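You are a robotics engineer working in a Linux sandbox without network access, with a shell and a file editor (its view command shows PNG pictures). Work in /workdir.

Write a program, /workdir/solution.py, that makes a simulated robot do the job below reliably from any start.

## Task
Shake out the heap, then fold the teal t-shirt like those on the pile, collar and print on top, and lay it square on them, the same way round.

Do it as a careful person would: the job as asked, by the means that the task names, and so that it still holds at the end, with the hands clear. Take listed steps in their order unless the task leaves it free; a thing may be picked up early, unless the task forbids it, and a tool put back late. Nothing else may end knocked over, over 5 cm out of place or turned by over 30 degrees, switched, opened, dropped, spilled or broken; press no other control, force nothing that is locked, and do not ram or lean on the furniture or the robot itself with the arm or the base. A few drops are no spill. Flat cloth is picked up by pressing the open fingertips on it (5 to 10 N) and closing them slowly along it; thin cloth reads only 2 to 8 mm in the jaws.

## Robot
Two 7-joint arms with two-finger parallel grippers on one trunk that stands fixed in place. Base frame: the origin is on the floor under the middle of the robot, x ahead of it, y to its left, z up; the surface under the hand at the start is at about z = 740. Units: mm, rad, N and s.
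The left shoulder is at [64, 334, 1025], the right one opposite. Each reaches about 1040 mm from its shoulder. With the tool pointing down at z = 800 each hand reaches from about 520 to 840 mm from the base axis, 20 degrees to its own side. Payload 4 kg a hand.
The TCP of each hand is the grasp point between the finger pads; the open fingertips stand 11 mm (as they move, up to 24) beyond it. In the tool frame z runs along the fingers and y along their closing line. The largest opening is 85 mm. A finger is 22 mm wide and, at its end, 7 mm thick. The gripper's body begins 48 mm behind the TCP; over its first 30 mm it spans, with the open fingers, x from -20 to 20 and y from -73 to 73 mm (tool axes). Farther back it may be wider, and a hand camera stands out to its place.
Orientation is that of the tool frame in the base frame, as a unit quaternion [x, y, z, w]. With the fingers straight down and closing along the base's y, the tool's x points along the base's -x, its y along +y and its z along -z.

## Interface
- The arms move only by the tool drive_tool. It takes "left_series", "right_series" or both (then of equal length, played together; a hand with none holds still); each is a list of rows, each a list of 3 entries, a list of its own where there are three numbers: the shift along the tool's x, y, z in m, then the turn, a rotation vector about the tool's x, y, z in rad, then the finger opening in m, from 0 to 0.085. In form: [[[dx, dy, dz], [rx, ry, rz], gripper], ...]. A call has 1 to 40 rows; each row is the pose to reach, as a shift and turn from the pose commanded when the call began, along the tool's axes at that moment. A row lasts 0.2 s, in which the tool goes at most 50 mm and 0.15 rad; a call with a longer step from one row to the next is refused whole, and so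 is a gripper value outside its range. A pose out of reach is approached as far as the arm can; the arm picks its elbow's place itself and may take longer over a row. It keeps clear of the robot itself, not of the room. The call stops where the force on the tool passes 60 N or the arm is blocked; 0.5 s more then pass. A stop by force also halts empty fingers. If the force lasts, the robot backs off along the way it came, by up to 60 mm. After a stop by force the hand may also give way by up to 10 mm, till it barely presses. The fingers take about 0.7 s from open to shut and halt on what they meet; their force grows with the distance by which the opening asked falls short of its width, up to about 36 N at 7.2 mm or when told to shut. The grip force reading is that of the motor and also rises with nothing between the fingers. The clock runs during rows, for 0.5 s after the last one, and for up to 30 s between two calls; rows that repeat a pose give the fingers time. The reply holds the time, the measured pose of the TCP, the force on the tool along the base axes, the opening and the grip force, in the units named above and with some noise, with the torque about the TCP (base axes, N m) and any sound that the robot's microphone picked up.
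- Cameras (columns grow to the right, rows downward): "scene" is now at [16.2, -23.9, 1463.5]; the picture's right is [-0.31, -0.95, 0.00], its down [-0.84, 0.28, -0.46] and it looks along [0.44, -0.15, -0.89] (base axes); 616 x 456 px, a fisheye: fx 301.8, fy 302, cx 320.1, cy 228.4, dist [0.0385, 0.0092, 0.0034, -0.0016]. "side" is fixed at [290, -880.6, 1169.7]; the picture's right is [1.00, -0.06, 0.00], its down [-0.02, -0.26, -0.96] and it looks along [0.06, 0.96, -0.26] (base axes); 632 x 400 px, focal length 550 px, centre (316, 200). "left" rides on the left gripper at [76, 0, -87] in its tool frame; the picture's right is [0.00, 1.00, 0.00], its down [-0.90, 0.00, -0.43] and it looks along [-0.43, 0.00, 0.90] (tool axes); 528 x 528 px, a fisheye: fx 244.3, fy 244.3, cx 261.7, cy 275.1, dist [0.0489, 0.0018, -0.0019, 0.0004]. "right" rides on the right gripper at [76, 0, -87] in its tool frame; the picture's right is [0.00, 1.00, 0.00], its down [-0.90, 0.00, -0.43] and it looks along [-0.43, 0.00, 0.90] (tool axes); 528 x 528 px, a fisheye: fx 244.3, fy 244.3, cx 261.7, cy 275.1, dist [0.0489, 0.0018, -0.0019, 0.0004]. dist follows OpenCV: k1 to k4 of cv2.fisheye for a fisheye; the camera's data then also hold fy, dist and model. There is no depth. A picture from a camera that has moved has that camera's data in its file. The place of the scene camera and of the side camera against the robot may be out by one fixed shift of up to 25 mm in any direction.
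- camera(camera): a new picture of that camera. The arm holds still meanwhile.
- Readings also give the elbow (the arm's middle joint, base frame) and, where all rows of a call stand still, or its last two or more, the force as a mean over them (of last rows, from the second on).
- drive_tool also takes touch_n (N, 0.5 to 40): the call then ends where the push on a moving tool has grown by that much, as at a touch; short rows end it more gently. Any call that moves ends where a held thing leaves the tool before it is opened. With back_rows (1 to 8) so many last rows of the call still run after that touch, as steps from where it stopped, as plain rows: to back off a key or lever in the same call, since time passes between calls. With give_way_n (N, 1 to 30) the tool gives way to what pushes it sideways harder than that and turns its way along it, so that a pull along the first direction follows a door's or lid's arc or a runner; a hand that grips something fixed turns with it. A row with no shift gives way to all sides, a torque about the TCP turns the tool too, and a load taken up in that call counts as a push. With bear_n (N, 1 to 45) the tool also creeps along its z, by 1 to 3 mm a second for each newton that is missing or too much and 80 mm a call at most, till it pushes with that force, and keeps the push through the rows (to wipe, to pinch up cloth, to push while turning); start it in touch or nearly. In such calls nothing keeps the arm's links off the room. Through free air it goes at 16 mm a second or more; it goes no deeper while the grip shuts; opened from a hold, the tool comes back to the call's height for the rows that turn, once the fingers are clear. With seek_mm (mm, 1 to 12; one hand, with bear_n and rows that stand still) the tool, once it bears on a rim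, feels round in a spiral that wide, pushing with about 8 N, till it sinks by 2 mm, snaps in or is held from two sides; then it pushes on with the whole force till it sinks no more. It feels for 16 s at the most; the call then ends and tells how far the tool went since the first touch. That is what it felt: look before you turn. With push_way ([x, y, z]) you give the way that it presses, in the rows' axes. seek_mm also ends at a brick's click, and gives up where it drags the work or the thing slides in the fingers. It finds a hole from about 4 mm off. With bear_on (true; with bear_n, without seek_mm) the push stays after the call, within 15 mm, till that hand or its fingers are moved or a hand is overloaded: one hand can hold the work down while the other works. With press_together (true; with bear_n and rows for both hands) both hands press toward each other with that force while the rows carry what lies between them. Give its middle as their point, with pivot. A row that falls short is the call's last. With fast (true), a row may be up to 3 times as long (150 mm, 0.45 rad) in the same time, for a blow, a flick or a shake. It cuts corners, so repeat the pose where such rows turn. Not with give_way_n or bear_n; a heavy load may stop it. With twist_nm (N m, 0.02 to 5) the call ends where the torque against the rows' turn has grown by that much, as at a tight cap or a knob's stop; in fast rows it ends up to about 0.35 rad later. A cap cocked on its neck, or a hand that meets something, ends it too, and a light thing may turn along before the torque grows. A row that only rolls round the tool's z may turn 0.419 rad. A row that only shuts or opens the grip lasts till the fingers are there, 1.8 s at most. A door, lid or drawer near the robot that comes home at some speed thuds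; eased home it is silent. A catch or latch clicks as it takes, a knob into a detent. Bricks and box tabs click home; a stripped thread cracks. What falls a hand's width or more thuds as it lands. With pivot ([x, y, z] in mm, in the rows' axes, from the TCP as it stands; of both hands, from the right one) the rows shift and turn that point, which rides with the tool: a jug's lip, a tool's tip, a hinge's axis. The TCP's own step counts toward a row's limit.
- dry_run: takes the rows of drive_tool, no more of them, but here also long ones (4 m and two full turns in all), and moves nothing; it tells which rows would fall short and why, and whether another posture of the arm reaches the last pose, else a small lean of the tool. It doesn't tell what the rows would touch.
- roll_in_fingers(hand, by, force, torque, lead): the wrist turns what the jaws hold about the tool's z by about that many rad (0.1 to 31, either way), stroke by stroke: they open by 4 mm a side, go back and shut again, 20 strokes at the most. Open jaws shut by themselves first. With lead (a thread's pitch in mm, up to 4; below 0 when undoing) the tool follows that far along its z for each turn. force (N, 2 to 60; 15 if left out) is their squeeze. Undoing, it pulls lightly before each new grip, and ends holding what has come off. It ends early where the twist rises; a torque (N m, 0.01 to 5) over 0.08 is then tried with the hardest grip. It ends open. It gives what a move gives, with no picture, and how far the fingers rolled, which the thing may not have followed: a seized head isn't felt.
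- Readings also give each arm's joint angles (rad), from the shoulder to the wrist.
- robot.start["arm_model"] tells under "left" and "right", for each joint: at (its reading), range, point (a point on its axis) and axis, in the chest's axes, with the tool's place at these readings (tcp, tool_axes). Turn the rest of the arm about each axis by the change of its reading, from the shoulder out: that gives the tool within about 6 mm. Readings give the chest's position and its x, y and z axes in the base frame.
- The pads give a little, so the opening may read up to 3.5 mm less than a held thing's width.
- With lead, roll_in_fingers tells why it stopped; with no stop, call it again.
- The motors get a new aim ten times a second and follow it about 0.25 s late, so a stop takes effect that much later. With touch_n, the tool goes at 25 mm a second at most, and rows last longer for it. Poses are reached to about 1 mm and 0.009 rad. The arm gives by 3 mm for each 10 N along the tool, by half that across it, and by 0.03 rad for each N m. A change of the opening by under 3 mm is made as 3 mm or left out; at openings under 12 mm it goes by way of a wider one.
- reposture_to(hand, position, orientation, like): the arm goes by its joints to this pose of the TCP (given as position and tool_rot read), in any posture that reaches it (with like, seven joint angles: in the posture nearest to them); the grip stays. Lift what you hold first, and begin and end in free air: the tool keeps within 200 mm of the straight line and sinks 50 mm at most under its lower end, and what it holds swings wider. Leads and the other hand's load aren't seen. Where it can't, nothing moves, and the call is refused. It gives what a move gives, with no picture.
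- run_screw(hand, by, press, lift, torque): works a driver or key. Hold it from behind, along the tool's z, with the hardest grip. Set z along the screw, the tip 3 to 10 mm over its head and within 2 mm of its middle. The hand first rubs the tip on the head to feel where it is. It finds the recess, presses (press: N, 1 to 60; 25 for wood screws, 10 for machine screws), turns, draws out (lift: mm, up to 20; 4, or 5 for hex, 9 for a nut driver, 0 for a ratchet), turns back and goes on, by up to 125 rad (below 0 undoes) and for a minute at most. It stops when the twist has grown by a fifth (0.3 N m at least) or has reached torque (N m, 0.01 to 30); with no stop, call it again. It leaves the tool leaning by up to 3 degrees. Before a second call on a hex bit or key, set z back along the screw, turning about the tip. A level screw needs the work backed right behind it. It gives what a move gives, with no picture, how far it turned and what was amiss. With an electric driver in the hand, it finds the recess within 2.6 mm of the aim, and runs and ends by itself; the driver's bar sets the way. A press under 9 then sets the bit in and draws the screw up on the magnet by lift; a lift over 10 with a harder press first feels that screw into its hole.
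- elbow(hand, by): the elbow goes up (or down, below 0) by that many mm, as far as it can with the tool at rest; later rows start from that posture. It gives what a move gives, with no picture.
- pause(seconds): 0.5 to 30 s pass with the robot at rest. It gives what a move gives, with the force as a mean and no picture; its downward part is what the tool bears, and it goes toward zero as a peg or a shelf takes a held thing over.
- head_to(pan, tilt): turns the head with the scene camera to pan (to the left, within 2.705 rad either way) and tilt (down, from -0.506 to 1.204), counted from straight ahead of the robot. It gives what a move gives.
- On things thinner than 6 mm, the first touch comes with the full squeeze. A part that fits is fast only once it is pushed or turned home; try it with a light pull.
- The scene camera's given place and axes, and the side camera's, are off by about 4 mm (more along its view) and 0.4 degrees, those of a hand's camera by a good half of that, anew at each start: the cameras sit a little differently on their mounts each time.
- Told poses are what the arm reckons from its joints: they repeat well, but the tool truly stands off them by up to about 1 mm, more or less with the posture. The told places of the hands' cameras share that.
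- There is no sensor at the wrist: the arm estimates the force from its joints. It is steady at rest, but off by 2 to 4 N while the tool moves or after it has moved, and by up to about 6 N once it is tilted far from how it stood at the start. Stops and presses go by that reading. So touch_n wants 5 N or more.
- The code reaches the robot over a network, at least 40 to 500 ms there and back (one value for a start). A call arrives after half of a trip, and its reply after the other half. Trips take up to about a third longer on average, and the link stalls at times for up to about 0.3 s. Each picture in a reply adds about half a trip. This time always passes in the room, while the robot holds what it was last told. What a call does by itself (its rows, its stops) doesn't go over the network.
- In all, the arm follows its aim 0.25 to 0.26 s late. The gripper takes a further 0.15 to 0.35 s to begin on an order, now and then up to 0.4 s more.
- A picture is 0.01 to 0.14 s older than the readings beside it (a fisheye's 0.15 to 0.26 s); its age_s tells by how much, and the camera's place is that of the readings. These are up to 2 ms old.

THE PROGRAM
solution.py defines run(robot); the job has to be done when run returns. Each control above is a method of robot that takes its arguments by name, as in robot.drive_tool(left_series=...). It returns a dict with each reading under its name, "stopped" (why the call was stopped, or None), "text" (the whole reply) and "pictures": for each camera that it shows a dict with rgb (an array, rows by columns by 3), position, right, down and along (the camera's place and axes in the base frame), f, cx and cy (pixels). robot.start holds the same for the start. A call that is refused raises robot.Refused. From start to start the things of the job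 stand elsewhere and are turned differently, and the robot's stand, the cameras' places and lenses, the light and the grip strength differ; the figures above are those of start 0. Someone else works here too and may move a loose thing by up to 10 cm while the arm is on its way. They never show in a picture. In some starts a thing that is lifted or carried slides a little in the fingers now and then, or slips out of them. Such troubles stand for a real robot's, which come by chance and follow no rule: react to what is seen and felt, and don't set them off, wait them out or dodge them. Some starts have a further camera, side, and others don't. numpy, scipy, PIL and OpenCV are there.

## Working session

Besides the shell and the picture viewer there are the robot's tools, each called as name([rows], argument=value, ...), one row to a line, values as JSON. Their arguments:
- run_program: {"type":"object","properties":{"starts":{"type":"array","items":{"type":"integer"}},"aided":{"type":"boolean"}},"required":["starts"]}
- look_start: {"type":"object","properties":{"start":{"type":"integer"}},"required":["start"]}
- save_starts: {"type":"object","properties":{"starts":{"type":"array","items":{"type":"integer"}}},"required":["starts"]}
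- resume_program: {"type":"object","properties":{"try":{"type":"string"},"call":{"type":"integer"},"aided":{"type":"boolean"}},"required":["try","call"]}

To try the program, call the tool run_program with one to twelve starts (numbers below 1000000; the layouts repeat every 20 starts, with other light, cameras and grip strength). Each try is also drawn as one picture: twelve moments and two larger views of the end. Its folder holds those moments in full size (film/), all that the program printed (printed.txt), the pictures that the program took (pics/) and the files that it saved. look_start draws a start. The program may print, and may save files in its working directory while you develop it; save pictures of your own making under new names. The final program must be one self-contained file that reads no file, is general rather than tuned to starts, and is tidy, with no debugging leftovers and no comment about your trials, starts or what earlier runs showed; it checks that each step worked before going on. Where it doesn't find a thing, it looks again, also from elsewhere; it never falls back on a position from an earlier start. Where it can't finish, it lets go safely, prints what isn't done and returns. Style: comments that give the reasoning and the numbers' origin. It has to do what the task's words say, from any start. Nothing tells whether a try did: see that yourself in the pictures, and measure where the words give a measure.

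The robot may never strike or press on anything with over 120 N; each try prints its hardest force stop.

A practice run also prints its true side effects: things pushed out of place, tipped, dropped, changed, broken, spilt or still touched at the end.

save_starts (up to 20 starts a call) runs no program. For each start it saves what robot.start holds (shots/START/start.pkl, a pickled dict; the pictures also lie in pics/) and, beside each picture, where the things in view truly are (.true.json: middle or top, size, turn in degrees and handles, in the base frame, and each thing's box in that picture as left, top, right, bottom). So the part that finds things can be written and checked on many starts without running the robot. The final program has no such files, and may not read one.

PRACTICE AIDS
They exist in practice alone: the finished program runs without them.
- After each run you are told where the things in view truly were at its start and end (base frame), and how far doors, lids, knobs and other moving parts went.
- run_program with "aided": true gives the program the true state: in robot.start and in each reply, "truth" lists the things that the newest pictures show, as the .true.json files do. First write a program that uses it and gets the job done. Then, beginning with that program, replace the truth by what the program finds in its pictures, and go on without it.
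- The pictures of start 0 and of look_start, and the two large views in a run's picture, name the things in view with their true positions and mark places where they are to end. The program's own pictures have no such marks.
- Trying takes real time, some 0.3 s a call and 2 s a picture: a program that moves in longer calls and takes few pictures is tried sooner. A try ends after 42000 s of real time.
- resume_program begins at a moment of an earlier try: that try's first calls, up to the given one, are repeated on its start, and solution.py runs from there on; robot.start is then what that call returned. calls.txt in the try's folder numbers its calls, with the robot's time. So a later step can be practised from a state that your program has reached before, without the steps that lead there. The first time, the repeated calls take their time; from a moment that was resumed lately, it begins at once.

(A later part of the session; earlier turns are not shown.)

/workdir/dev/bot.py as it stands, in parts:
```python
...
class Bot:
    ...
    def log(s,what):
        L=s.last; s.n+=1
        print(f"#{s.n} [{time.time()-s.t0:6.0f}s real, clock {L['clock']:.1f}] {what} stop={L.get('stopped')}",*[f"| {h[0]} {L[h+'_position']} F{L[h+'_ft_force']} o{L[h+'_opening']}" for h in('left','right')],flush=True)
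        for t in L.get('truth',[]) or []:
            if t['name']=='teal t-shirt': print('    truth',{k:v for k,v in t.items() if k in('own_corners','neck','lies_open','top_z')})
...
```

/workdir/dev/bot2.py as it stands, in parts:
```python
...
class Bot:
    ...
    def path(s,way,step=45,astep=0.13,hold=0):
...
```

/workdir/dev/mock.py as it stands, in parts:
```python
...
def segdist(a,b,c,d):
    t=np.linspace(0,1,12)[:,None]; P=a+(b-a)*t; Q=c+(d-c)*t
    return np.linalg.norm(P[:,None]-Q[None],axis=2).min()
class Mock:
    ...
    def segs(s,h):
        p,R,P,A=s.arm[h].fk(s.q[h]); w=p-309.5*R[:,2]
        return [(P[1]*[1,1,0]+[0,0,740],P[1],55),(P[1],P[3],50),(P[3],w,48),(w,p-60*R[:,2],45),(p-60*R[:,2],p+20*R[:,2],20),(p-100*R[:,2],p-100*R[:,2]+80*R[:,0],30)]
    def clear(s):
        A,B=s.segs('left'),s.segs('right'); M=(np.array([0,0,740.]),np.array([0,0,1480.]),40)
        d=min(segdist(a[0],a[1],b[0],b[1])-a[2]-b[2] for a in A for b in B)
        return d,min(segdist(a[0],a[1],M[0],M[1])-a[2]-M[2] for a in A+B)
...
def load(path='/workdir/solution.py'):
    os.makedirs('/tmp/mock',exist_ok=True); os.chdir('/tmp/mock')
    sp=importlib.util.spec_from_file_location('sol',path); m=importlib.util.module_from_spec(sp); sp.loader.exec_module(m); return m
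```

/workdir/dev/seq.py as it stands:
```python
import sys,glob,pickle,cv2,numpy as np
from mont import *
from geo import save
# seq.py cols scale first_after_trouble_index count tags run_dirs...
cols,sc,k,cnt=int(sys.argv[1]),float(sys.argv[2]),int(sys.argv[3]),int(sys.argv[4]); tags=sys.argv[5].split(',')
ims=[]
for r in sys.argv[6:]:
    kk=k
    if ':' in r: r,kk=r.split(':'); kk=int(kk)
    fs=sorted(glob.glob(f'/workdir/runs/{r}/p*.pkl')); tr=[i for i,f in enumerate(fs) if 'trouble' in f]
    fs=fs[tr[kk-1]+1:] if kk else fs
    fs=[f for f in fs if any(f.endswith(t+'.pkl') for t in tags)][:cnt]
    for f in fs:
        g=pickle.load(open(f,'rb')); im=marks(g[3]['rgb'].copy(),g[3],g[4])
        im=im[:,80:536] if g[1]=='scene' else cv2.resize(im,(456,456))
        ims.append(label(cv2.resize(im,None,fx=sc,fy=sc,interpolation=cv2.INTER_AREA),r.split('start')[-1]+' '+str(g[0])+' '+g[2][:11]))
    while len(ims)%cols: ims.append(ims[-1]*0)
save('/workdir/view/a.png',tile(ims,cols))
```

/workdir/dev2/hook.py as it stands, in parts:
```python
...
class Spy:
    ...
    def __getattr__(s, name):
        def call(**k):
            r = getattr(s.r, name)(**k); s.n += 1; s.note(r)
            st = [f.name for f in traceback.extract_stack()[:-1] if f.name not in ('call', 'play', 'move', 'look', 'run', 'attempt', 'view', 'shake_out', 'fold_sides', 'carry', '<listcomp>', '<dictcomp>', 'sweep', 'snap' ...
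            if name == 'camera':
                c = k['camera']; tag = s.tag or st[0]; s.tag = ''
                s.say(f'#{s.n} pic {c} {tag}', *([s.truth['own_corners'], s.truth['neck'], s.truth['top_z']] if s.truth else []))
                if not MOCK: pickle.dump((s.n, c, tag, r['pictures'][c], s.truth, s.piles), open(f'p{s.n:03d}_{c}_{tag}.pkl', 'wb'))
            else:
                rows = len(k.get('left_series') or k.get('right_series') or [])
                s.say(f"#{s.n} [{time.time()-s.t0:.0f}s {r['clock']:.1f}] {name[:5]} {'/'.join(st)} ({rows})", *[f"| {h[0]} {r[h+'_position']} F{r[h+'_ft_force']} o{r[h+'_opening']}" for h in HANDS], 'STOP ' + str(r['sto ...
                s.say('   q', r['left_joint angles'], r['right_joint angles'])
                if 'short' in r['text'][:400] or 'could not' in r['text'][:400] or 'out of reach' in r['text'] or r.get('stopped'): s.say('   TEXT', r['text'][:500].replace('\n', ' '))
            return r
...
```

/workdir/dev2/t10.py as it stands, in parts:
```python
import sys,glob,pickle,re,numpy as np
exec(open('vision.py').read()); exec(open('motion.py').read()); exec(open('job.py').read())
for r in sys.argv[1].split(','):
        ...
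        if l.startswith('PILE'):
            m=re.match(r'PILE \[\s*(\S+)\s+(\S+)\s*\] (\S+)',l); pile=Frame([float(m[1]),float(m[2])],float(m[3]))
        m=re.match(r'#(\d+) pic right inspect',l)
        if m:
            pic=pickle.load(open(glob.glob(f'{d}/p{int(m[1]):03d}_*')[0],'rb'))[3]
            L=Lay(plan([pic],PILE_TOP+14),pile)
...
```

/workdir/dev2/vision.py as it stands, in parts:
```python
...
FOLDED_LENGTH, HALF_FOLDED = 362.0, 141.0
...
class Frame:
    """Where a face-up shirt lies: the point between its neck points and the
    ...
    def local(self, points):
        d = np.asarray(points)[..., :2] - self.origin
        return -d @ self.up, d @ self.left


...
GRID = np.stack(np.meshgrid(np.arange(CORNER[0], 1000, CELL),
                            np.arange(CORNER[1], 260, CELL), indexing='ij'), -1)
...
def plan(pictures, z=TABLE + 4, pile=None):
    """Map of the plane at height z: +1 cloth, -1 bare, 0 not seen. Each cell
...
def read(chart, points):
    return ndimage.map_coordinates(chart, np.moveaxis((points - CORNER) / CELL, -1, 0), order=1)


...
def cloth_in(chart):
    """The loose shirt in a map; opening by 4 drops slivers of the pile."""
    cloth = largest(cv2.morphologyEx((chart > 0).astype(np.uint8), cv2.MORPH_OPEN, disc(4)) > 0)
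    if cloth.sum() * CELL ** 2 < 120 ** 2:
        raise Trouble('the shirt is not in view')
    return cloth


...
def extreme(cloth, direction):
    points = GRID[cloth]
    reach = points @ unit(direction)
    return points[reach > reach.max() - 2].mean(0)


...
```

View /workdir/view/a.png

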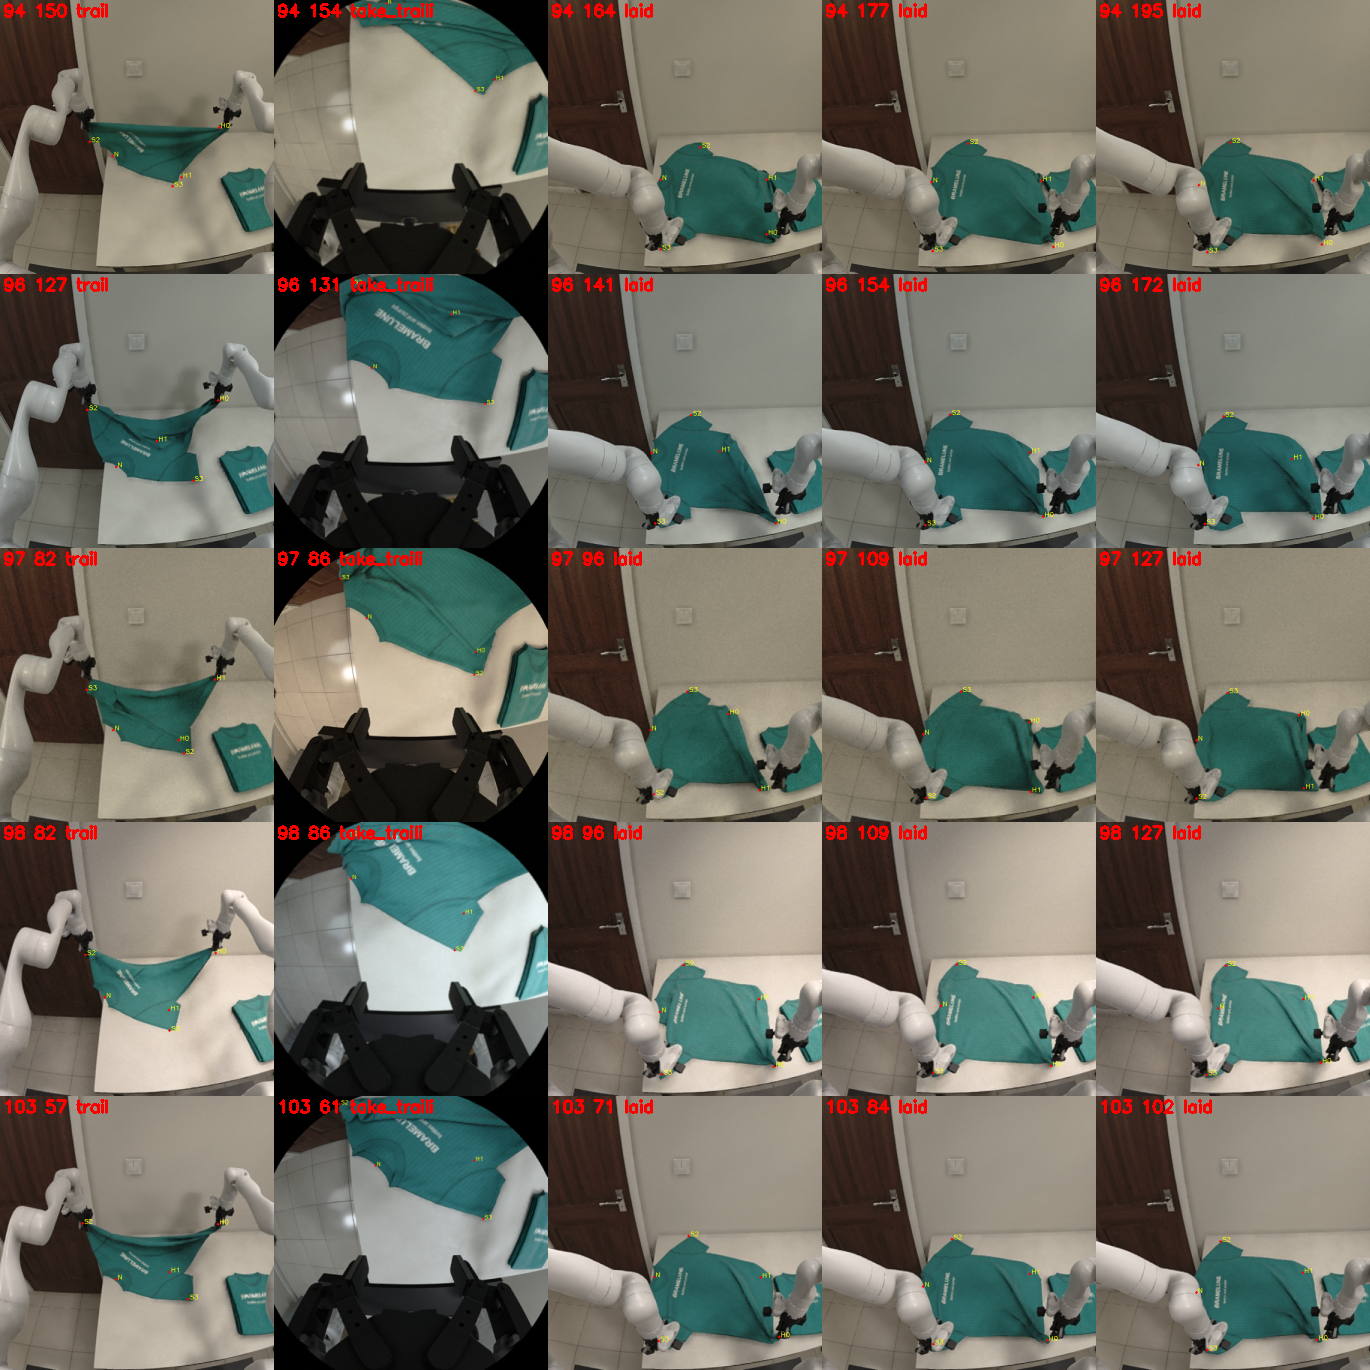

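```bash
cd /workdir/runs; g(){ n=$(grep -n "TROUBLE.*$2" $1/log.txt | head -1 | cut -d: -f1); echo "=== $1"; head -n $n $1/log.txt | tail -n $3 | grep -v "^   st\|pic" | sed 's/\[[0-9]*s [0-9.]*\] drive //; s/, /,/g; s/F\[[^]]*\] //g; s/TEXT clock.*/TEXT/' | cut -c1-200; }; g 018_start105 "fell short" 14; g 018_start103 "fell short" 14; g 018_start98 "fell short" 12; g 018_start96 "fell short" 10;  g 018_start100 "blocked" 16; tail -5 018_start105/calls.txt | cut -c1-300
```

```text
=== 018_start105
   q [0.234,0.339,-0.648,2.307,0.37,0.588,0.787] [2.238,-0.494,1.855,2.456,0.66,0.777,0.436]
#94 measure/measure (9) | l [430.3,419.7,1082.9] o30.4 | r [370.0,-82.6,1113.2] o84.7 
   q [-0.297,0.169,-0.068,1.553,0.014,1.419,-0.012] [2.988,-0.3,2.075,1.447,0.26,1.546,-0.899]
#95 measure/measure (2) | l [430.3,419.7,1082.9] o30.4 | r [370.1,-82.6,1113.1] o84.7 
   q [-0.297,0.169,-0.068,1.553,0.014,1.419,-0.012] [2.99,-0.3,2.075,1.447,0.26,1.546,-0.899]
#97 measure/measure (5) | l [430.3,419.8,1082.9] o30.4 | r [607.6,-85.3,1113.3] o84.7 
   q [-0.297,0.169,-0.068,1.553,0.014,1.419,-0.012] [3.06,-0.899,1.576,0.902,1.101,1.791,-0.908]
   TEXT
TROUBLE shaking out the right arm fell short 257.5
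=== 018_start103
TROUBLE shaking out the shirt lies face down 374.3
#168 let_go/let_go/park (4) | l [429.8,420.4,1082.5] o50.4 | r [650.7,-129.1,1113.0] o84.9 
   q [-0.262,0.168,-0.024,1.557,0.005,1.417,0.0] [3.063,-0.906,1.693,0.742,1.086,1.801,-0.717]
#169 let_go/let_go/park (3) | l [429.9,420.3,1082.3] o85.1 | r [651.0,-129.1,1113.2] o84.9 
   q [-0.26,0.168,-0.019,1.555,0.002,1.419,-0.002] [3.063,-0.906,1.695,0.738,1.086,1.803,-0.717]
#170 let_go/let_go/park (4) | l [429.9,420.4,1082.4] o85.1 | r [651.0,-129.1,1113.2] o49.9 
   q [-0.26,0.168,-0.019,1.555,0.002,1.419,0.0] [3.063,-0.906,1.695,0.738,1.086,1.803,-0.717]
#171 let_go/let_go/park (8) | l [430.1,420.0,1082.3] o85.1 | r [397.6,-620.4,1087.2] o84.9 
   q [-0.26,0.169,-0.019,1.555,0.002,1.419,0.0] [1.677,-0.862,1.381,1.351,0.887,1.874,-0.73]
TROUBLE shaking out the right arm fell short 383.2
=== 018_start98
   q [-0.216,0.171,0.033,1.55,-0.009,1.422,0.01] [1.225,0.433,0.62,1.15,-0.248,1.63,-0.665]
#256 fold_side/measure/measure (5) | l [431.8,420.0,1083.2] o30.1 | r [676.0,31.2,1110.9] o85.1 
   q [-0.216,0.173,0.033,1.548,-0.009,1.424,0.01] [0.691,0.791,0.59,0.581,-0.485,1.464,-0.375]
LAY B [912.5  20.8] 0.5 True l [147. 143. 141. 139. 137. 137.] r [227. 339. 237. 233. 235. 235.] end [689. 659. 675.] print [166.   0. 168.]
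#258 fold_side/tuck (10) | l [324.8,-29.7,921.8] o40.3 | r [759.2,-156.5,913.3] o40.3 
   q [0.731,0.473,-0.293,1.691,0.155,0.998,-1.098] [0.511,0.815,0.464,1.223,-0.38,0.719,0.04]
   TEXT
TROUBLE folding the right arm fell short 604.2
=== 018_start96
   q [-0.394,0.173,-0.188,1.553,0.031,1.415,-0.033] [2.84,-0.267,2.0,1.496,0.241,1.538,-0.833]
#251 measure/measure (2) | l [430.2,418.6,1082.5] o29.6 | r [370.5,-111.5,1112.4] o85.3 
   q [-0.394,0.173,-0.188,1.553,0.031,1.415,-0.033] [2.84,-0.267,2.0,1.496,0.241,1.538,-0.833]
#253 measure/measure (5) | l [430.5,418.8,1082.8] o29.6 | r [637.1,-113.8,1112.6] o85.3 
   q [-0.394,0.173,-0.188,1.552,0.031,1.417,-0.033] [3.058,-0.899,1.66,0.803,1.086,1.791,-0.782]
   TEXT
TROUBLE shaking out the right arm fell short 614.7
=== 018_start100
#257 take_trailing (5) | l [794.9,250.7,952.1] o4.0 | r [706.4,157.2,810.1] o40.0 
   q [0.201,1.009,0.382,0.565,-0.347,1.374,-1.459] [0.937,1.307,0.934,0.581,-0.737,1.087,-0.407]
#258 take_trailing/pinch (3) | l [794.8,250.7,952.4] o4.0 | r [706.4,157.8,767.5] o40.0 
   q [0.201,1.009,0.382,0.565,-0.347,1.374,-1.457] [0.953,1.365,0.955,0.616,-0.789,1.016,-0.393]
#259 take_trailing/pinch (4) | l [794.8,250.7,952.3] o4.0 | r [707.2,157.9,768.7] o2.9 
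   q [0.201,1.009,0.382,0.565,-0.347,1.374,-1.457] [0.949,1.365,0.955,0.606,-0.785,1.025,-0.396]
BY HEM
#260 lay_by_hem/lay_by_hem (11) | l [507.7,108.3,1195.9] o4.0 | r [492.6,-246.6,1161.0] o2.9 
   q [0.169,0.405,-0.52,0.927,0.211,1.698,0.6] [0.801,0.26,0.855,1.271,-0.215,1.578,1.004]
#261 lay_by_hem/lay_by_hem (7) | l [493.6,70.8,1546.7] o4.0 | r [501.8,-300.2,1544.0] o2.9 STOP stopped in row 7 (right hand): the arm was blocked; the commanded pose is now the measured one
   q [0.079,0.124,-0.634,0.559,0.168,1.396,1.15] [0.737,0.0,0.74,0.583,-0.089,1.55,1.211]
   TEXT
TROUBLE shaking out stopped in row 7 (right hand): the arm was blocked; the commanded pose is now the measured one 543.2
104 268.9 s drive_tool
105 270.9 s drive_tool
106 272.6 s drive_tool
107 274.0 s drive_tool
108 274.4 s camera
```

```bash
cd /workdir/runs; grep -A3 "^#258" 018_start98/log.txt | cut -c1-900; cd /workdir/dev2; cat > t11.py <<'E'
import sys,glob,re,ast; sys.path.insert(0,'/workdir/dev')
from mock import *
np.set_printoptions(precision=2,suppress=True,linewidth=200)
for r in sys.argv[1].split(','):
  for d in sorted(glob.glob(f'/workdir/runs/{r}*')):
    M=Mock(int(d.split('start')[-1])%20); L=open(d+'/log.txt').read().split('\n'); out=[]; q3={}
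    for a,b in zip(L,L[1:]):
        if a.startswith('#') and b.startswith('   q'):
            ql,qr=[np.array(ast.literal_eval(x)) for x in re.findall(r'\[[^\]]*\]',b)]; M.q={'left':ql,'right':qr}
            name=a.split()[4]; out.append((M.clear()[0],a.split()[0],name,ql[2],qr[2]))
            q3.setdefault(name.split('/')[0],(round(ql[2],2),round(qr[2],2)))
    o=sorted(out)[:2]; print(d[-8:],[(round(c),n,w[-12:],round(x,2),round(y,2)) for c,n,w,x,y in o],'| q3 at',{k:(float(v[0]),float(v[1])) for k,v in q3.items() if k in('take_hem','fold_side')})
E
python3 t11.py 017,014_start66,018_start98 | sed 's/np.float64//g'
```

```text
#258 [8149s 604.2] drive fold_side/tuck (10) | l [324.8, -29.7, 921.8] F[0.4, -0.2, 0.9] o40.3 | r [759.2, -156.5, 913.3] F[0.2, -0.2, 1.5] o40.3 
   q [0.731, 0.473, -0.293, 1.691, 0.155, 0.998, -1.098] [0.511, 0.815, 0.464, 1.223, -0.38, 0.719, 0.04]
   TEXT clock: 604.2 left_position: [324.8, -29.7, 921.8] left_tool_rot: [1.0, 0.011, 0.0, 0.001] left_ft_force: [0.4, -0.2, 0.9] left_torque: [-0.02, -0.27, -0.06] left_opening: 40.3 left_gripper_force: 0.0 left_joint angles: [0.731, 0.473, -0.293, 1.691, 0.155, 0.998, -1.098] left_elbow: [205.1, 207.0, 1400.1] left hand out of reach, approached as far as the arm can: row 7 (row 7: the arm would meet the other arm; short by 40.0 mm and 0.0 rad) right_position: [759.2, -156.5, 913.3] right_tool_rot: [0.
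TROUBLE folding the right arm fell short 604.2
_start80 [(20, '#71', 'ld_side/tuck', (-0.19), (0.26)), (28, '#73', 'e/tuck/pinch', (-0.17), (0.29))] | q3 at {'take_hem': (1.0, -0.06), 'fold_side': (0.44, -0.1)}
_start81 [(18, '#71', 'ld_side/tuck', (-0.24), (0.27)), (26, '#72', 'e/tuck/pinch', (-0.22), (0.29))] | q3 at {'take_hem': (0.58, -0.02), 'fold_side': (0.35, -0.12)}
_start82 [(19, '#71', 'ld_side/tuck', (-0.14), (0.24)), (23, '#73', 'e/tuck/pinch', (-0.13), (0.26))] | q3 at {'take_hem': (0.86, -0.05), 'fold_side': (0.5, -0.1)}
_start83 [(26, '#71', 'ld_side/tuck', (-0.18), (0.24)), (32, '#73', 'e/tuck/pinch', (-0.18), (0.27))] | q3 at {'take_hem': (1.06, -0.09), 'fold_side': (0.44, -0.13)}
_start84 [(19, '#71', 'ld_side/tuck', (-0.31), (0.28)), (25, '#73', 'e/tuck/pinch', (-0.28), (0.3))] | q3 at {'take_hem': (0.63, -0.11), 'fold_side': (0.3, -0.06)}
_start85 [(9, '#71', 'ld_side/tuck', (-0.26), (0.32)), (14, '#83', 'ld_side/tuck', (-0.19), (0.16))] | q3 at {'take_hem': (0.53, -0.02), 'fold_side': (0.35, 0.02)}
_start86 [(11, '#71', 'ld_side/tuck', (-0.4), (0.27)), (20, '#73', 'e/tuck/pinch', (-0.35), (0.29))] | q3 at {'take_hem': (0.28, -0.06), 'fold_side': (0.32, -0.01)}
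_start87 [(19, '#71', 'ld_side/tuck', (-0.39), (0.26)), (27, '#72', 'e/tuck/pinch', (-0.35), (0.27))] | q3 at {'take_hem': (0.29, -0.06), 'fold_side': (0.26, -0.08)}
_start88 [(11, '#71', 'ld_side/tuck', (-0.27), (0.25)), (17, '#73', 'e/tuck/pinch', (-0.25), (0.27))] | q3 at {'take_hem': (0.95, -0.05), 'fold_side': (0.42, -0.05)}
_start89 [(19, '#71', 'ld_side/tuck', (-0.22), (0.2)), (24, '#73', 'e/tuck/pinch', (-0.19), (0.23))] | q3 at {'take_hem': (0.61, -0.12), 'fold_side': (0.41, -0.11)}
_start90 [(21, '#71', 'ld_side/tuck', (-0.19), (0.28)), (28, '#72', 'e/tuck/pinch', (-0.17), (0.3))] | q3 at {'take_hem': (0.91, -0.07), 'fold_side': (0.4, -0.1)}
_start91 [(15, '#71', 'ld_side/tuck', (-0.17), (0.3)), (23, '#73', 'e/tuck/pinch', (-0.15), (0.3))] | q3 at {'take_hem': (0.84, -0.06), 'fold_side': (0.51, -0.02)}
_start66 [(52, '#62', 'ld_side/tuck', (0.26), (-0.0)), (189, '#12', 'take_end', (0.26), (-0.63))] | q3 at {'take_hem': (0.3, -0.01), 'fold_side': (0.26, -0.0)}
_start98 [(27, '#246', 'ld_side/tuck', (0.47), (0.46)), (36, '#247', 'e/tuck/pinch', (0.48), (0.39))] | q3 at {'take_hem': (1.01, -0.05), 'fold_side': (0.47, 0.46)}
```

```bash
cd /workdir/dev2; grep -A2 "^#62 " ../runs/014_start66/log.txt | cut -c1-700; grep -h "TEXT" ../runs/01[5-8]_*/log.txt | grep -o "[a-z]* hand out of reach[^)]*)" | sed 's/[0-9.]\+/N/g' | sort | uniq -c; cat ../dev/kin.py | head -50; cat > t12.py <<'E'
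import sys,glob,re,ast; sys.path.insert(0,'/workdir/dev')
from mock import *
np.set_printoptions(precision=0,suppress=True,linewidth=200)
for a in sys.argv[1:]:
    d,n=a.split(':'); M=Mock(int(d.split('start')[-1])%20); L=open(f'/workdir/runs/{d}/log.txt').read().split('\n')
    i=[k for k,l in enumerate(L) if l.startswith(f'#{n} ')][0]
    ql,qr=[np.array(ast.literal_eval(x)) for x in re.findall(r'\[[^\]]*\]',L[i+1])]; M.q={'left':ql,'right':qr}
    A,B=M.segs('left'),M.segs('right'); N=['post','upper','fore','hand','fing','cam']
    D=sorted((segdist(a[0],a[1],b[0],b[1]),N[i],N[j]) for i,a in enumerate(A) for j,b in enumerate(B))
    print(a,[(round(x),p,q) for x,p,q in D[:4]],'L elbow,wrist',A[2][0],A[2][1],'R',B[2][0],B[2][1])
E
python3 t12.py 018_start98:258 018_start98:246 014_start66:62 017_start85:71 017_start86:71 017_start83:71 017_start83:62
```

```text
#62 [2523s 149.6] drive fold_side/tuck (9) | l [852.3, -7.8, 817.8] F[0.4, -0.5, 4.5] o40.1 | r [273.0, 20.4, 807.7] F[0.1, -0.7, 0.6] o40.5 
   q [0.592, 1.185, 0.258, 0.833, 0.183, 0.503, -0.663] [1.018, 0.585, -0.005, 1.951, 0.009, 0.607, -1.07]
TROUBLE final the left arm fell short
      1 left hand out of reach, approached as far as the arm can: row N (row N: the arm would meet the other arm; short by N mm and N rad)
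import numpy as np, pickle
from scipy.spatial.transform import Rotation as Rot
from bot import frame,down,unit
def rod(a,t):
    K=np.array([[0,-a[2],a[1]],[a[2],0,-a[0]],[-a[1],a[0],0]])
    return np.eye(3)+np.sin(t)*K+(1-np.cos(t))*K@K
class Arm:
    def __init__(s,start,h):
        m=start['arm_model'][h]; c=np.array(start['chest position'])
        s.q0=np.array(m['at']); s.rng=np.array(m['range']); s.pt=np.array(m['point'])+c
        s.ax=np.array([unit(a) for a in m['axis']]); s.tcp=np.array(m['tcp'])+c
        u,_,v=np.linalg.svd(np.array(m['tool_axes']).T); s.R=u@v
    def fk(s,q):
        R=np.eye(3); t=np.zeros(3); P=[];A=[]
        for i in range(7):
            P.append(R@s.pt[i]+t); A.append(R@s.ax[i])
            Ri=rod(s.ax[i],q[i]-s.q0[i]); t=t+R@(s.pt[i]-Ri@s.pt[i]); R=R@Ri
        return R@s.tcp+t,R@s.R,np.array(P),np.array(A)
    def ik(s,p,R,q,it=60,margin=0.05):
        q=np.array(q,float); mid=s.rng.mean(1); half=(s.rng[:,1]-s.rng[:,0])/2
        for k in range(it):
            t,Rt,P,A=s.fk(q)
            e=np.r_[(p-t)/300,Rot.from_matrix(R@Rt.T).as_rotvec()]
            if np.linalg.norm(e)<1e-4 and k>3: break
            J=np.vstack([np.cross(A,t-P).T/300,A.T])
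            Ji=J.T@np.linalg.inv(J@J.T+1e-3*np.eye(6))
            u=(q-mid)/half; g=-0.3*np.sign(u)*np.clip(abs(u)-0.7,0,1); g[4]-=0.15*np.clip(q[4],-1,1); g[2]-=0.03*q[2]
            dq=Ji@e+(np.eye(7)-Ji@J)@g*(k<it*0.7)
            dq*=min(1,0.3/max(abs(dq).max(),1e-9))
            q=np.clip(q+dq,s.rng[:,0]+margin,s.rng[:,1]-margin)
        t,Rt,P,A=s.fk(q)
        return q,np.linalg.norm(p-t),np.linalg.norm(Rot.from_matrix(R@Rt.T).as_rotvec())
def tool(az,el,roll=0.0):
    """z at azimuth az (deg), el deg below horizontal; roll=0: closing line horizontal, camera on the under/robot side"""
    a,e=np.radians([az,el])
    R=frame([np.cos(a)*np.cos(e),np.sin(a)*np.cos(e),-np.sin(e)],[-np.sin(a),np.cos(a),0])
    return R@rod([0,0,1],np.radians(roll))
if __name__=='__main__':
    np.set_printoptions(precision=2,suppress=True,linewidth=150)
    for s in range(20):
        d=pickle.load(open(f'../shots/{s}/start.pkl','rb'))
        print(s,np.array(d['left_joint angles']),np.array(d['right_joint angles']))
    d=pickle.load(open('../shots/0/start.pkl','rb'))
    L=Arm(d,'left'); print(L.fk([0.927, 0.73, -0.084, 1.1, 0.058, 1.316, 2.142])[:2])
    for h in('left','right'):
        A=Arm(d,h); t,R,P,X=A.fk(np.zeros(7)); print(h,t,R,P,X,sep='\n')
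SH={'left':np.array([60,330,1025.]),'right':np.array([60,-330,1025.])}
def natural(h,p,elmax=90,dmax=690,L=310):
    d=np.asarray(p,float)-SH[h]; r=np.hypot(d[0],d[1]); az=np.degrees(np.arctan2(d[1],d[0]))
    best=None
018_start98:258 [(172, 'fore', 'fore'), (172, 'hand', 'fore'), (175, 'fore', 'upper'), (175, 'hand', 'upper')] L elbow,wrist [ 205.  207. 1400.] [ 325.  -30. 1231.] R [ 332. -185. 1311.] [ 621. -167. 1190.]
018_start98:246 [(125, 'upper', 'fore'), (125, 'upper', 'hand'), (134, 'fore', 'fore'), (134, 'fore', 'hand')] L elbow,wrist [ 364.   91. 1192.] [ 630.   24. 1040.] R [ 125.  -93. 1367.] [ 280.   19. 1117.]
014_start66:62 [(150, 'upper', 'fore'), (150, 'upper', 'hand'), (162, 'fore', 'fore'), (162, 'fore', 'hand')] L elbow,wrist [ 387.  117. 1182.] [ 650.    4. 1051.] R [ 187. -135. 1375.] [ 274.   22. 1117.]
017_start85:71 [(107, 'fore', 'upper'), (107, 'hand', 'upper'), (174, 'fore', 'fore'), (177, 'hand', 'fore')] L elbow,wrist [ 220.   92. 1333.] [ 263. -133. 1117.] R [ 392. -174. 1232.] [ 639. -149. 1040.]
017_start86:71 [(109, 'hand', 'upper'), (109, 'fore', 'upper'), (175, 'fore', 'fore'), (180, 'hand', 'fore')] L elbow,wrist [ 237.  106. 1334.] [ 250. -122. 1119.] R [ 386. -160. 1230.] [ 630. -110. 1039.]
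017_start83:71 [(124, 'hand', 'upper'), (124, 'fore', 'upper'), (188, 'fore', 'fore'), (188, 'hand', 'fore')] L elbow,wrist [ 207.   91. 1339.] [ 263. -125. 1118.] R [ 397. -189. 1233.] [ 642. -153. 1040.]
017_start83:62 [(327, 'fore', 'cam'), (355, 'upper', 'cam'), (356, 'fore', 'hand'), (360, 'upper', 'hand')] L elbow,wrist [ 399.  120. 1160.] [ 656.  -53. 1111.] R [  33. -351. 1444.] [ 244. -205. 1263.]
```

```bash
cd /workdir/dev2; cat > t13.py <<'E'
import sys,re,ast
for d in sys.argv[1:]:
    L=open(f'/workdir/runs/{d}/log.txt').read().split('\n'); last=None; s=''
    for a,b in zip(L,L[1:]):
        if a.startswith('#') and b.startswith('   q'):
            ql,qr=[ast.literal_eval(x) for x in re.findall(r'\[[^\]]*\]',b)]; name=a.split()[4].split('/')[0]
            if name!=last and last: s+=f'{last}:{pl:.1f},{pr:.1f} '
            last=name; pl,pr=ql[2],qr[2]
    print(d,s)
E
python3 t13.py 018_start105 018_start99 018_start98 017_start80; grep -m3 " repos" ../runs/017_start80/log.txt | cut -c1-60; grep -rn "elbow(" /workdir/dev/*.py /workdir/runs/0*/solution.py | head -3
echo; for d in 017_start8{0,1,2,3,4} 018_start9{3,4,5,8,9} 018_start111; do grep -h -E "lay_by_(sleeves|hem)/shake" ../runs/$d/log.txt | sed -E 's/.*lay_by_([a-z]+)\/shake.*F\[[^,]*, ([^,]*),.*F\[[^,]*, ([^,]*),.*/\1 \2 \3;/' | tr '\n' ' '; echo $d; done
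```

```text
018_start105 begin:0.2,0.1 take_end:0.2,-0.5 take_lowest:-0.3,-0.5 let_go:-0.8,-0.0 take_end:-0.8,-0.3 take_lowest:0.1,-0.5 trail:0.1,-0.3 take_trailing:0.1,1.1 lay_by_hem:-0.6,0.8 take_hem:-0.2,2.5 lay_by_hem:-0.6,1.4 measure:-0.0,1.6 take_hem:-0.2,0.7 lay_by_hem:-0.6,1.9 measure:-0.1,1.6 
018_start99 begin:0.3,0.2 take_end:0.3,-0.5 take_lowest:0.1,-0.3 trail:0.2,-0.2 take_trailing:-0.2,-0.2 lay_by_sleeves:-0.5,-0.2 let_go:0.2,0.5 take_end:0.2,0.2 take_lowest:0.2,0.2 trail:0.3,0.1 take_trailing:-0.1,0.1 lay_by_sleeves:-0.2,0.1 take_hem:-0.2,-0.1 lay_by_hem:-0.4,-0.2 measure:0.2,0.4 fold_side:0.3,0.0 stack:0.7,0.7 
018_start98 begin:0.3,0.2 take_end:0.3,-0.5 take_lowest:0.1,-0.3 trail:0.2,-0.3 take_trailing:-0.2,-0.2 lay_by_sleeves:-0.4,-0.2 take_hem:-0.1,-0.3 lay_by_hem:-0.1,-0.6 let_go:0.5,-0.2 take_end:0.5,-0.4 take_lowest:0.5,-0.4 trail:0.5,-0.4 take_trailing:0.3,-0.4 lay_by_hem:-0.6,-0.4 take_hem:-0.2,-0.2 lay_by_hem:-0.3,-0.3 measure:0.2,0.3 take_hem:-0.4,0.1 lay_by_hem:-0.7,0.2 measure:-0.2,0.7 let_go:-0.2,0.9 take_end:-0.2,-0.0 take_lowest:0.2,0.6 trail:0.3,0.4 take_trailing:-0.1,0.4 lay_by_sleeves:-0.2,0.5 take_hem:-0.1,0.1 lay_by_hem:-0.2,0.3 measure:0.5,0.6 let_go:0.4,0.8 (11):0.4,0.6 pinch:0.4,0.5 take_lowest:0.5,0.1 trail:0.4,0.1 take_trailing:0.4,0.9 lay_by_hem:-0.7,0.4 take_hem:-0.2,0.2 lay_by_hem:-0.2,0.4 measure:0.4,0.6 
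017_start80 begin:0.2,0.2 take_end:0.2,-0.5 take_lowest:0.1,-0.4 trail:0.2,-0.3 take_trailing:-0.2,-0.3 lay_by_sleeves:-0.4,-0.2 take_hem:-0.1,-0.3 lay_by_hem:-0.2,-0.6 measure:0.4,0.1 fold_side:0.2,-0.3 stack:0.8,0.6 
#1 [9s 12.7] repos begin/reposture (0) | l [480.1, 280.4, 10
#2 [16s 22.1] repos begin/reposture (0) | l [480.2, 280.3, 1

sleeves -5.5 2.3; hem -1.5 0.6; 017_start80
sleeves -1.4 3.3; hem -0.5 1.8; 017_start81
sleeves -4.1 3.5; hem -0.8 -0.2; 017_start82
sleeves 0.6 1.4; hem 0.6 0.2; 017_start83
sleeves -0.9 1.1; hem -0.5 2.9; 017_start84
sleeves -4.1 2.8; hem -1.9 0.8; hem -8.7 10.2; sleeves -7.4 6.9; hem -1.6 1.3; hem 0.4 0.0; hem -1.4 -0.2; 018_start93
sleeves -2.3 2.6; hem -0.3 1.0; hem -7.3 7.6; hem 0.8 0.0; hem 1.3 -0.7; hem 0.0 0.4; sleeves -0.4 1.5; hem 0.5 0.7; 018_start94
sleeves -3.4 2.1; hem -2.2 -0.7; hem -9.0 6.0; sleeves -11.2 10.9; 018_start95
variant 18 ('slip', 'lay_by_hem/shake', 1, ('right',)) sleeves -3.2 3.9; hem -0.6 0.5; hem -0.4 0.0; hem -0.3 0.1; hem -0.8 0.4; hem -0.1 -1.1; hem -2.4 -0.2; sleeves -2.7 3.2; hem -3.7 2.8; hem -10.1 9.9; hem -2.1 1.4; 018_start98
variant 19 ('slip', 'lay_by_sleeves/shake', 1, ('left', 'right')) sleeves -0.7 2.0; sleeves 2.1 0.0; sleeves 2.0 0.0; sleeves 1.1 1.6; hem 3.0 2.2; 018_start99
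sleeves -3.3 4.3; hem -0.4 2.4; hem -2.9 5.5; hem -1.8 2.9; hem -4.4 4.6; sleeves -12.1 12.2; hem -1.2 0.8; hem 1.2 1.6; hem 1.9 1.7; hem -2.4 3.0; 018_start111
```

```bash
cd /workdir/dev && python3 seq.py 6 0.52 1 6 scene_trail,take_trailing,laid,trouble,letgo 018_start93:2 018_start95:2 018_start111:2 018_start97:3 018_start105:1 018_start100:1
```

```text
(no output)
```

View /workdir/view/a.png

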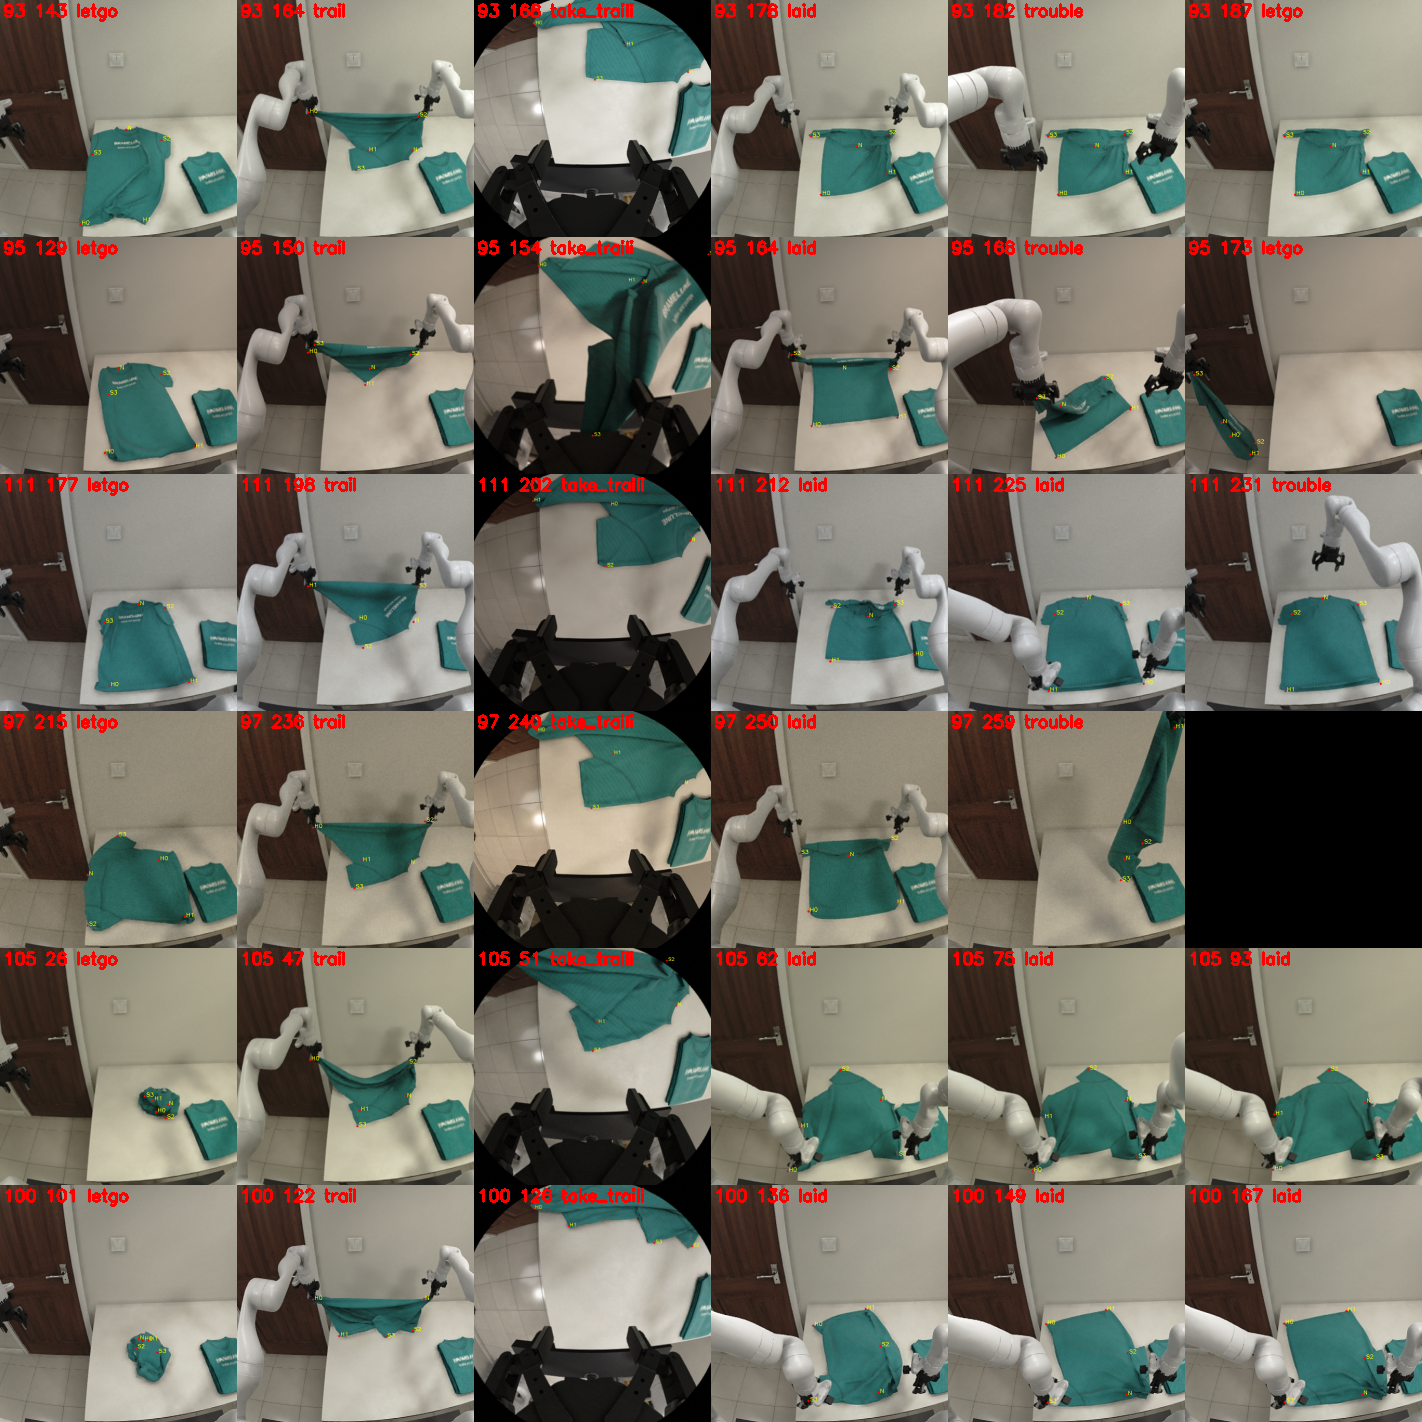

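```bash
cd /workdir/dev2; cat > t14.py <<'E'
import sys,glob,pickle,re,ast,numpy as np
exec(open('vision.py').read())
rows=[]
for d in sorted(glob.glob('/workdir/runs/01[278]_*')):
    L=open(d+'/log.txt').read().split('\n'); pos=None; pile=None
    for l in L:
        if l.startswith('PILE'):
            m=re.match(r'PILE \[\s*(\S+)\s+(\S+)\s*\] (\S+)',l); pile=Frame([float(m[1]),float(m[2])],float(m[3]))
        m=re.match(r'#\d+ \[.*\| l (\[[^\]]*\]).*\| r (\[[^\]]*\])',l)
        if m: pos=[np.array(ast.literal_eval(m[i])) for i in (1,2)]
        m=re.match(r'#(\d+) pic scene (trail|take_sleeve)',l)
        if m:
            g=pickle.load(open(glob.glob(f'{d}/p{int(m[1]):03d}_*')[0],'rb')); T=g[4]
            C=np.array(T['own_corners']+[T['neck']]); N=['H0','H1','S2','S3','N']
            held=[(N[np.linalg.norm(C-p,axis=1).argmin()],round(np.linalg.norm(C-p,axis=1).min())) for p in pos]
            chart=plan([g[3]])*(pile.local(GRID)[1]>HALF_FOLDED+50)
            try: e=extreme(cloth_in(chart),[-1,0])
            except Trouble: continue
            k=np.linalg.norm(C[:,:2]-e,axis=1); span=pos[0][1]-pos[1][1]
            rows.append((held[0][0][0]+held[1][0][0],f'{d[-12:].replace("_start",":"):>8} {held} span {span:.0f} tip {e.round()} {N[k.argmin()]} {k.min():.0f} frac {(250-e[1])/span:.2f}',e[0],span,(250-e[1])/span,held[1][1]))
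rows.sort()
nom=[r for r in rows if r[0]=='HS' and r[3]>715 and r[5]<60]
print(len(nom),'nominal x',np.percentile([r[2] for r in nom],[0,50,100]),'frac',np.percentile([r[4] for r in nom],[0,50,100]).round(2))
for r in rows:
    if r not in nom: print(r[1])
E
python3 t14.py
```

```text
33 nominal x [472. 530. 558.] frac [0.3  0.34 0.39]
 /012:20 [('H0', 41), ('N', 47)] span 672 tip [640.  71.] H1 89 frac 0.27
 /018:92 [('H0', 37), ('N', 86)] span 702 tip [602.  70.] H1 8 frac 0.26
 /018:93 [('H0', 14), ('N', 109)] span 731 tip [544.  53.] H1 16 frac 0.27
 /018:94 [('H0', 42), ('N', 94)] span 710 tip [596.  76.] H1 30 frac 0.24
 /018:95 [('H0', 21), ('N', 100)] span 709 tip [608.  54.] H1 26 frac 0.28
 /018:96 [('H0', 25), ('N', 92)] span 716 tip [594.  29.] H1 16 frac 0.31
 /018:98 [('H0', 43), ('N', 44)] span 703 tip [594.  81.] H1 17 frac 0.24
 018:100 [('H0', 11), ('N', 58)] span 722 tip [ 652. -185.] S3 2 frac 0.60
 018:100 [('H0', 46), ('N', 81)] span 712 tip [738. 112.] H1 27 frac 0.19
 018:111 [('H0', 44), ('N', 95)] span 716 tip [564.  40.] H1 2 frac 0.29
 018:111 [('H0', 57), ('N', 59)] span 724 tip [534.  44.] H1 11 frac 0.28
 /012:23 [('H0', 21), ('S2', 34)] span 673 tip [464.  21.] S3 20 frac 0.34
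 /012:23 [('H0', 24), ('S2', 30)] span 641 tip [594. -32.] S3 17 frac 0.44
 /012:23 [('H1', 42), ('S3', 43)] span 661 tip [444. -21.] S2 38 frac 0.41
 /012:31 [('H0', 31), ('S2', 30)] span 654 tip [472. -19.] S3 26 frac 0.41
 /012:32 [('H0', 36), ('S2', 24)] span 688 tip [460.  25.] S3 26 frac 0.33
 /012:33 [('H0', 37), ('S2', 30)] span 706 tip [456.  71.] S3 6 frac 0.25
 /012:36 [('H0', 28), ('S2', 34)] span 670 tip [474.  44.] S3 16 frac 0.31
 /012:37 [('H0', 12), ('S2', 37)] span 676 tip [458.  22.] S3 31 frac 0.34
 /012:37 [('H0', 43), ('S2', 48)] span 684 tip [686. -17.] H1 36 frac 0.39
 /012:37 [('H1', 22), ('S3', 56)] span 693 tip [552.  -1.] S2 31 frac 0.36
 /012:39 [('H0', 31), ('S2', 142)] span 646 tip [556.  32.] H1 24 frac 0.34
 /017:83 [('H0', 10), ('S2', 35)] span 674 tip [474.  22.] S3 31 frac 0.34
 /017:88 [('H0', 30), ('S2', 22)] span 677 tip [436.   6.] S3 31 frac 0.36
 /017:90 [('H0', 24), ('S2', 32)] span 663 tip [456.  54.] S3 29 frac 0.30
 /018:93 [('H0', 29), ('S2', 83)] span 683 tip [534.  -3.] S3 6 frac 0.37
 /018:93 [('H0', 9), ('S2', 103)] span 613 tip [576.  38.] S3 13 frac 0.35
 /018:95 [('H0', 46), ('S2', 104)] span 656 tip [718. -62.] H1 24 frac 0.48
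 /018:97 [('H0', 11), ('S2', 33)] span 684 tip [448.  20.] S3 8 frac 0.34
 /018:97 [('H0', 39), ('S2', 22)] span 711 tip [490.   6.] S3 10 frac 0.34
 018:105 [('H0', 17), ('S2', 49)] span 606 tip [492. -17.] S3 19 frac 0.44
 018:111 [('H1', 28), ('S3', 46)] span 655 tip [524. -26.] S2 27 frac 0.42
 /012:33 [('N', 119), ('H0', 29)] span 692 tip [560. -67.] S3 15 frac 0.46
 /012:39 [('N', 105), ('H0', 29)] span 668 tip [ 628. -259.] H1 25 frac 0.76
 /012:20 [('S2', 56), ('H0', 114)] span 699 tip [572. -82.] S3 29 frac 0.48
 /012:23 [('S2', 29), ('H0', 30)] span 658 tip [ 546. -133.] S3 37 frac 0.58
 /012:23 [('S3', 44), ('H1', 14)] span 682 tip [ 420. -251.] S2 25 frac 0.73
 /012:26 [('S2', 26), ('H0', 31)] span 682 tip [564.  47.] N 99 frac 0.30
 /012:31 [('S2', 67), ('H0', 19)] span 664 tip [ 508. -181.] S3 14 frac 0.65
 /012:32 [('S2', 54), ('H0', 34)] span 651 tip [ 650. -137.] H1 34 frac 0.59
 /012:36 [('S2', 51), ('H0', 24)] span 675 tip [ 442. -283.] S3 25 frac 0.79
 /012:37 [('S2', 36), ('H0', 34)] span 706 tip [ 528. -147.] S3 30 frac 0.56
 /012:37 [('S3', 77), ('H1', 13)] span 710 tip [ 628. -203.] H0 37 frac 0.64
 /012:38 [('S2', 41), ('H0', 25)] span 673 tip [650. -82.] S3 35 frac 0.49
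 /012:38 [('S2', 51), ('H0', 31)] span 694 tip [ 492. -181.] S3 32 frac 0.62
 /018:94 [('S2', 80), ('H0', 36)] span 742 tip [ 604. -191.] S3 27 frac 0.59
 /018:96 [('S2', 60), ('H0', 30)] span 667 tip [ 452. -270.] S3 14 frac 0.78
 /018:96 [('S2', 79), ('H0', 36)] span 657 tip [ 470. -142.] S3 34 frac 0.60
 /018:97 [('S3', 54), ('H1', 31)] span 686 tip [ 462. -210.] S2 31 frac 0.67
 /018:97 [('S3', 68), ('H1', 33)] span 680 tip [ 468. -225.] S2 15 frac 0.70
 /018:98 [('S2', 35), ('H0', 36)] span 669 tip [ 456. -160.] S3 17 frac 0.61
 018:103 [('S2', 31), ('H0', 21)] span 689 tip [ 468. -248.] S3 13 frac 0.72
```

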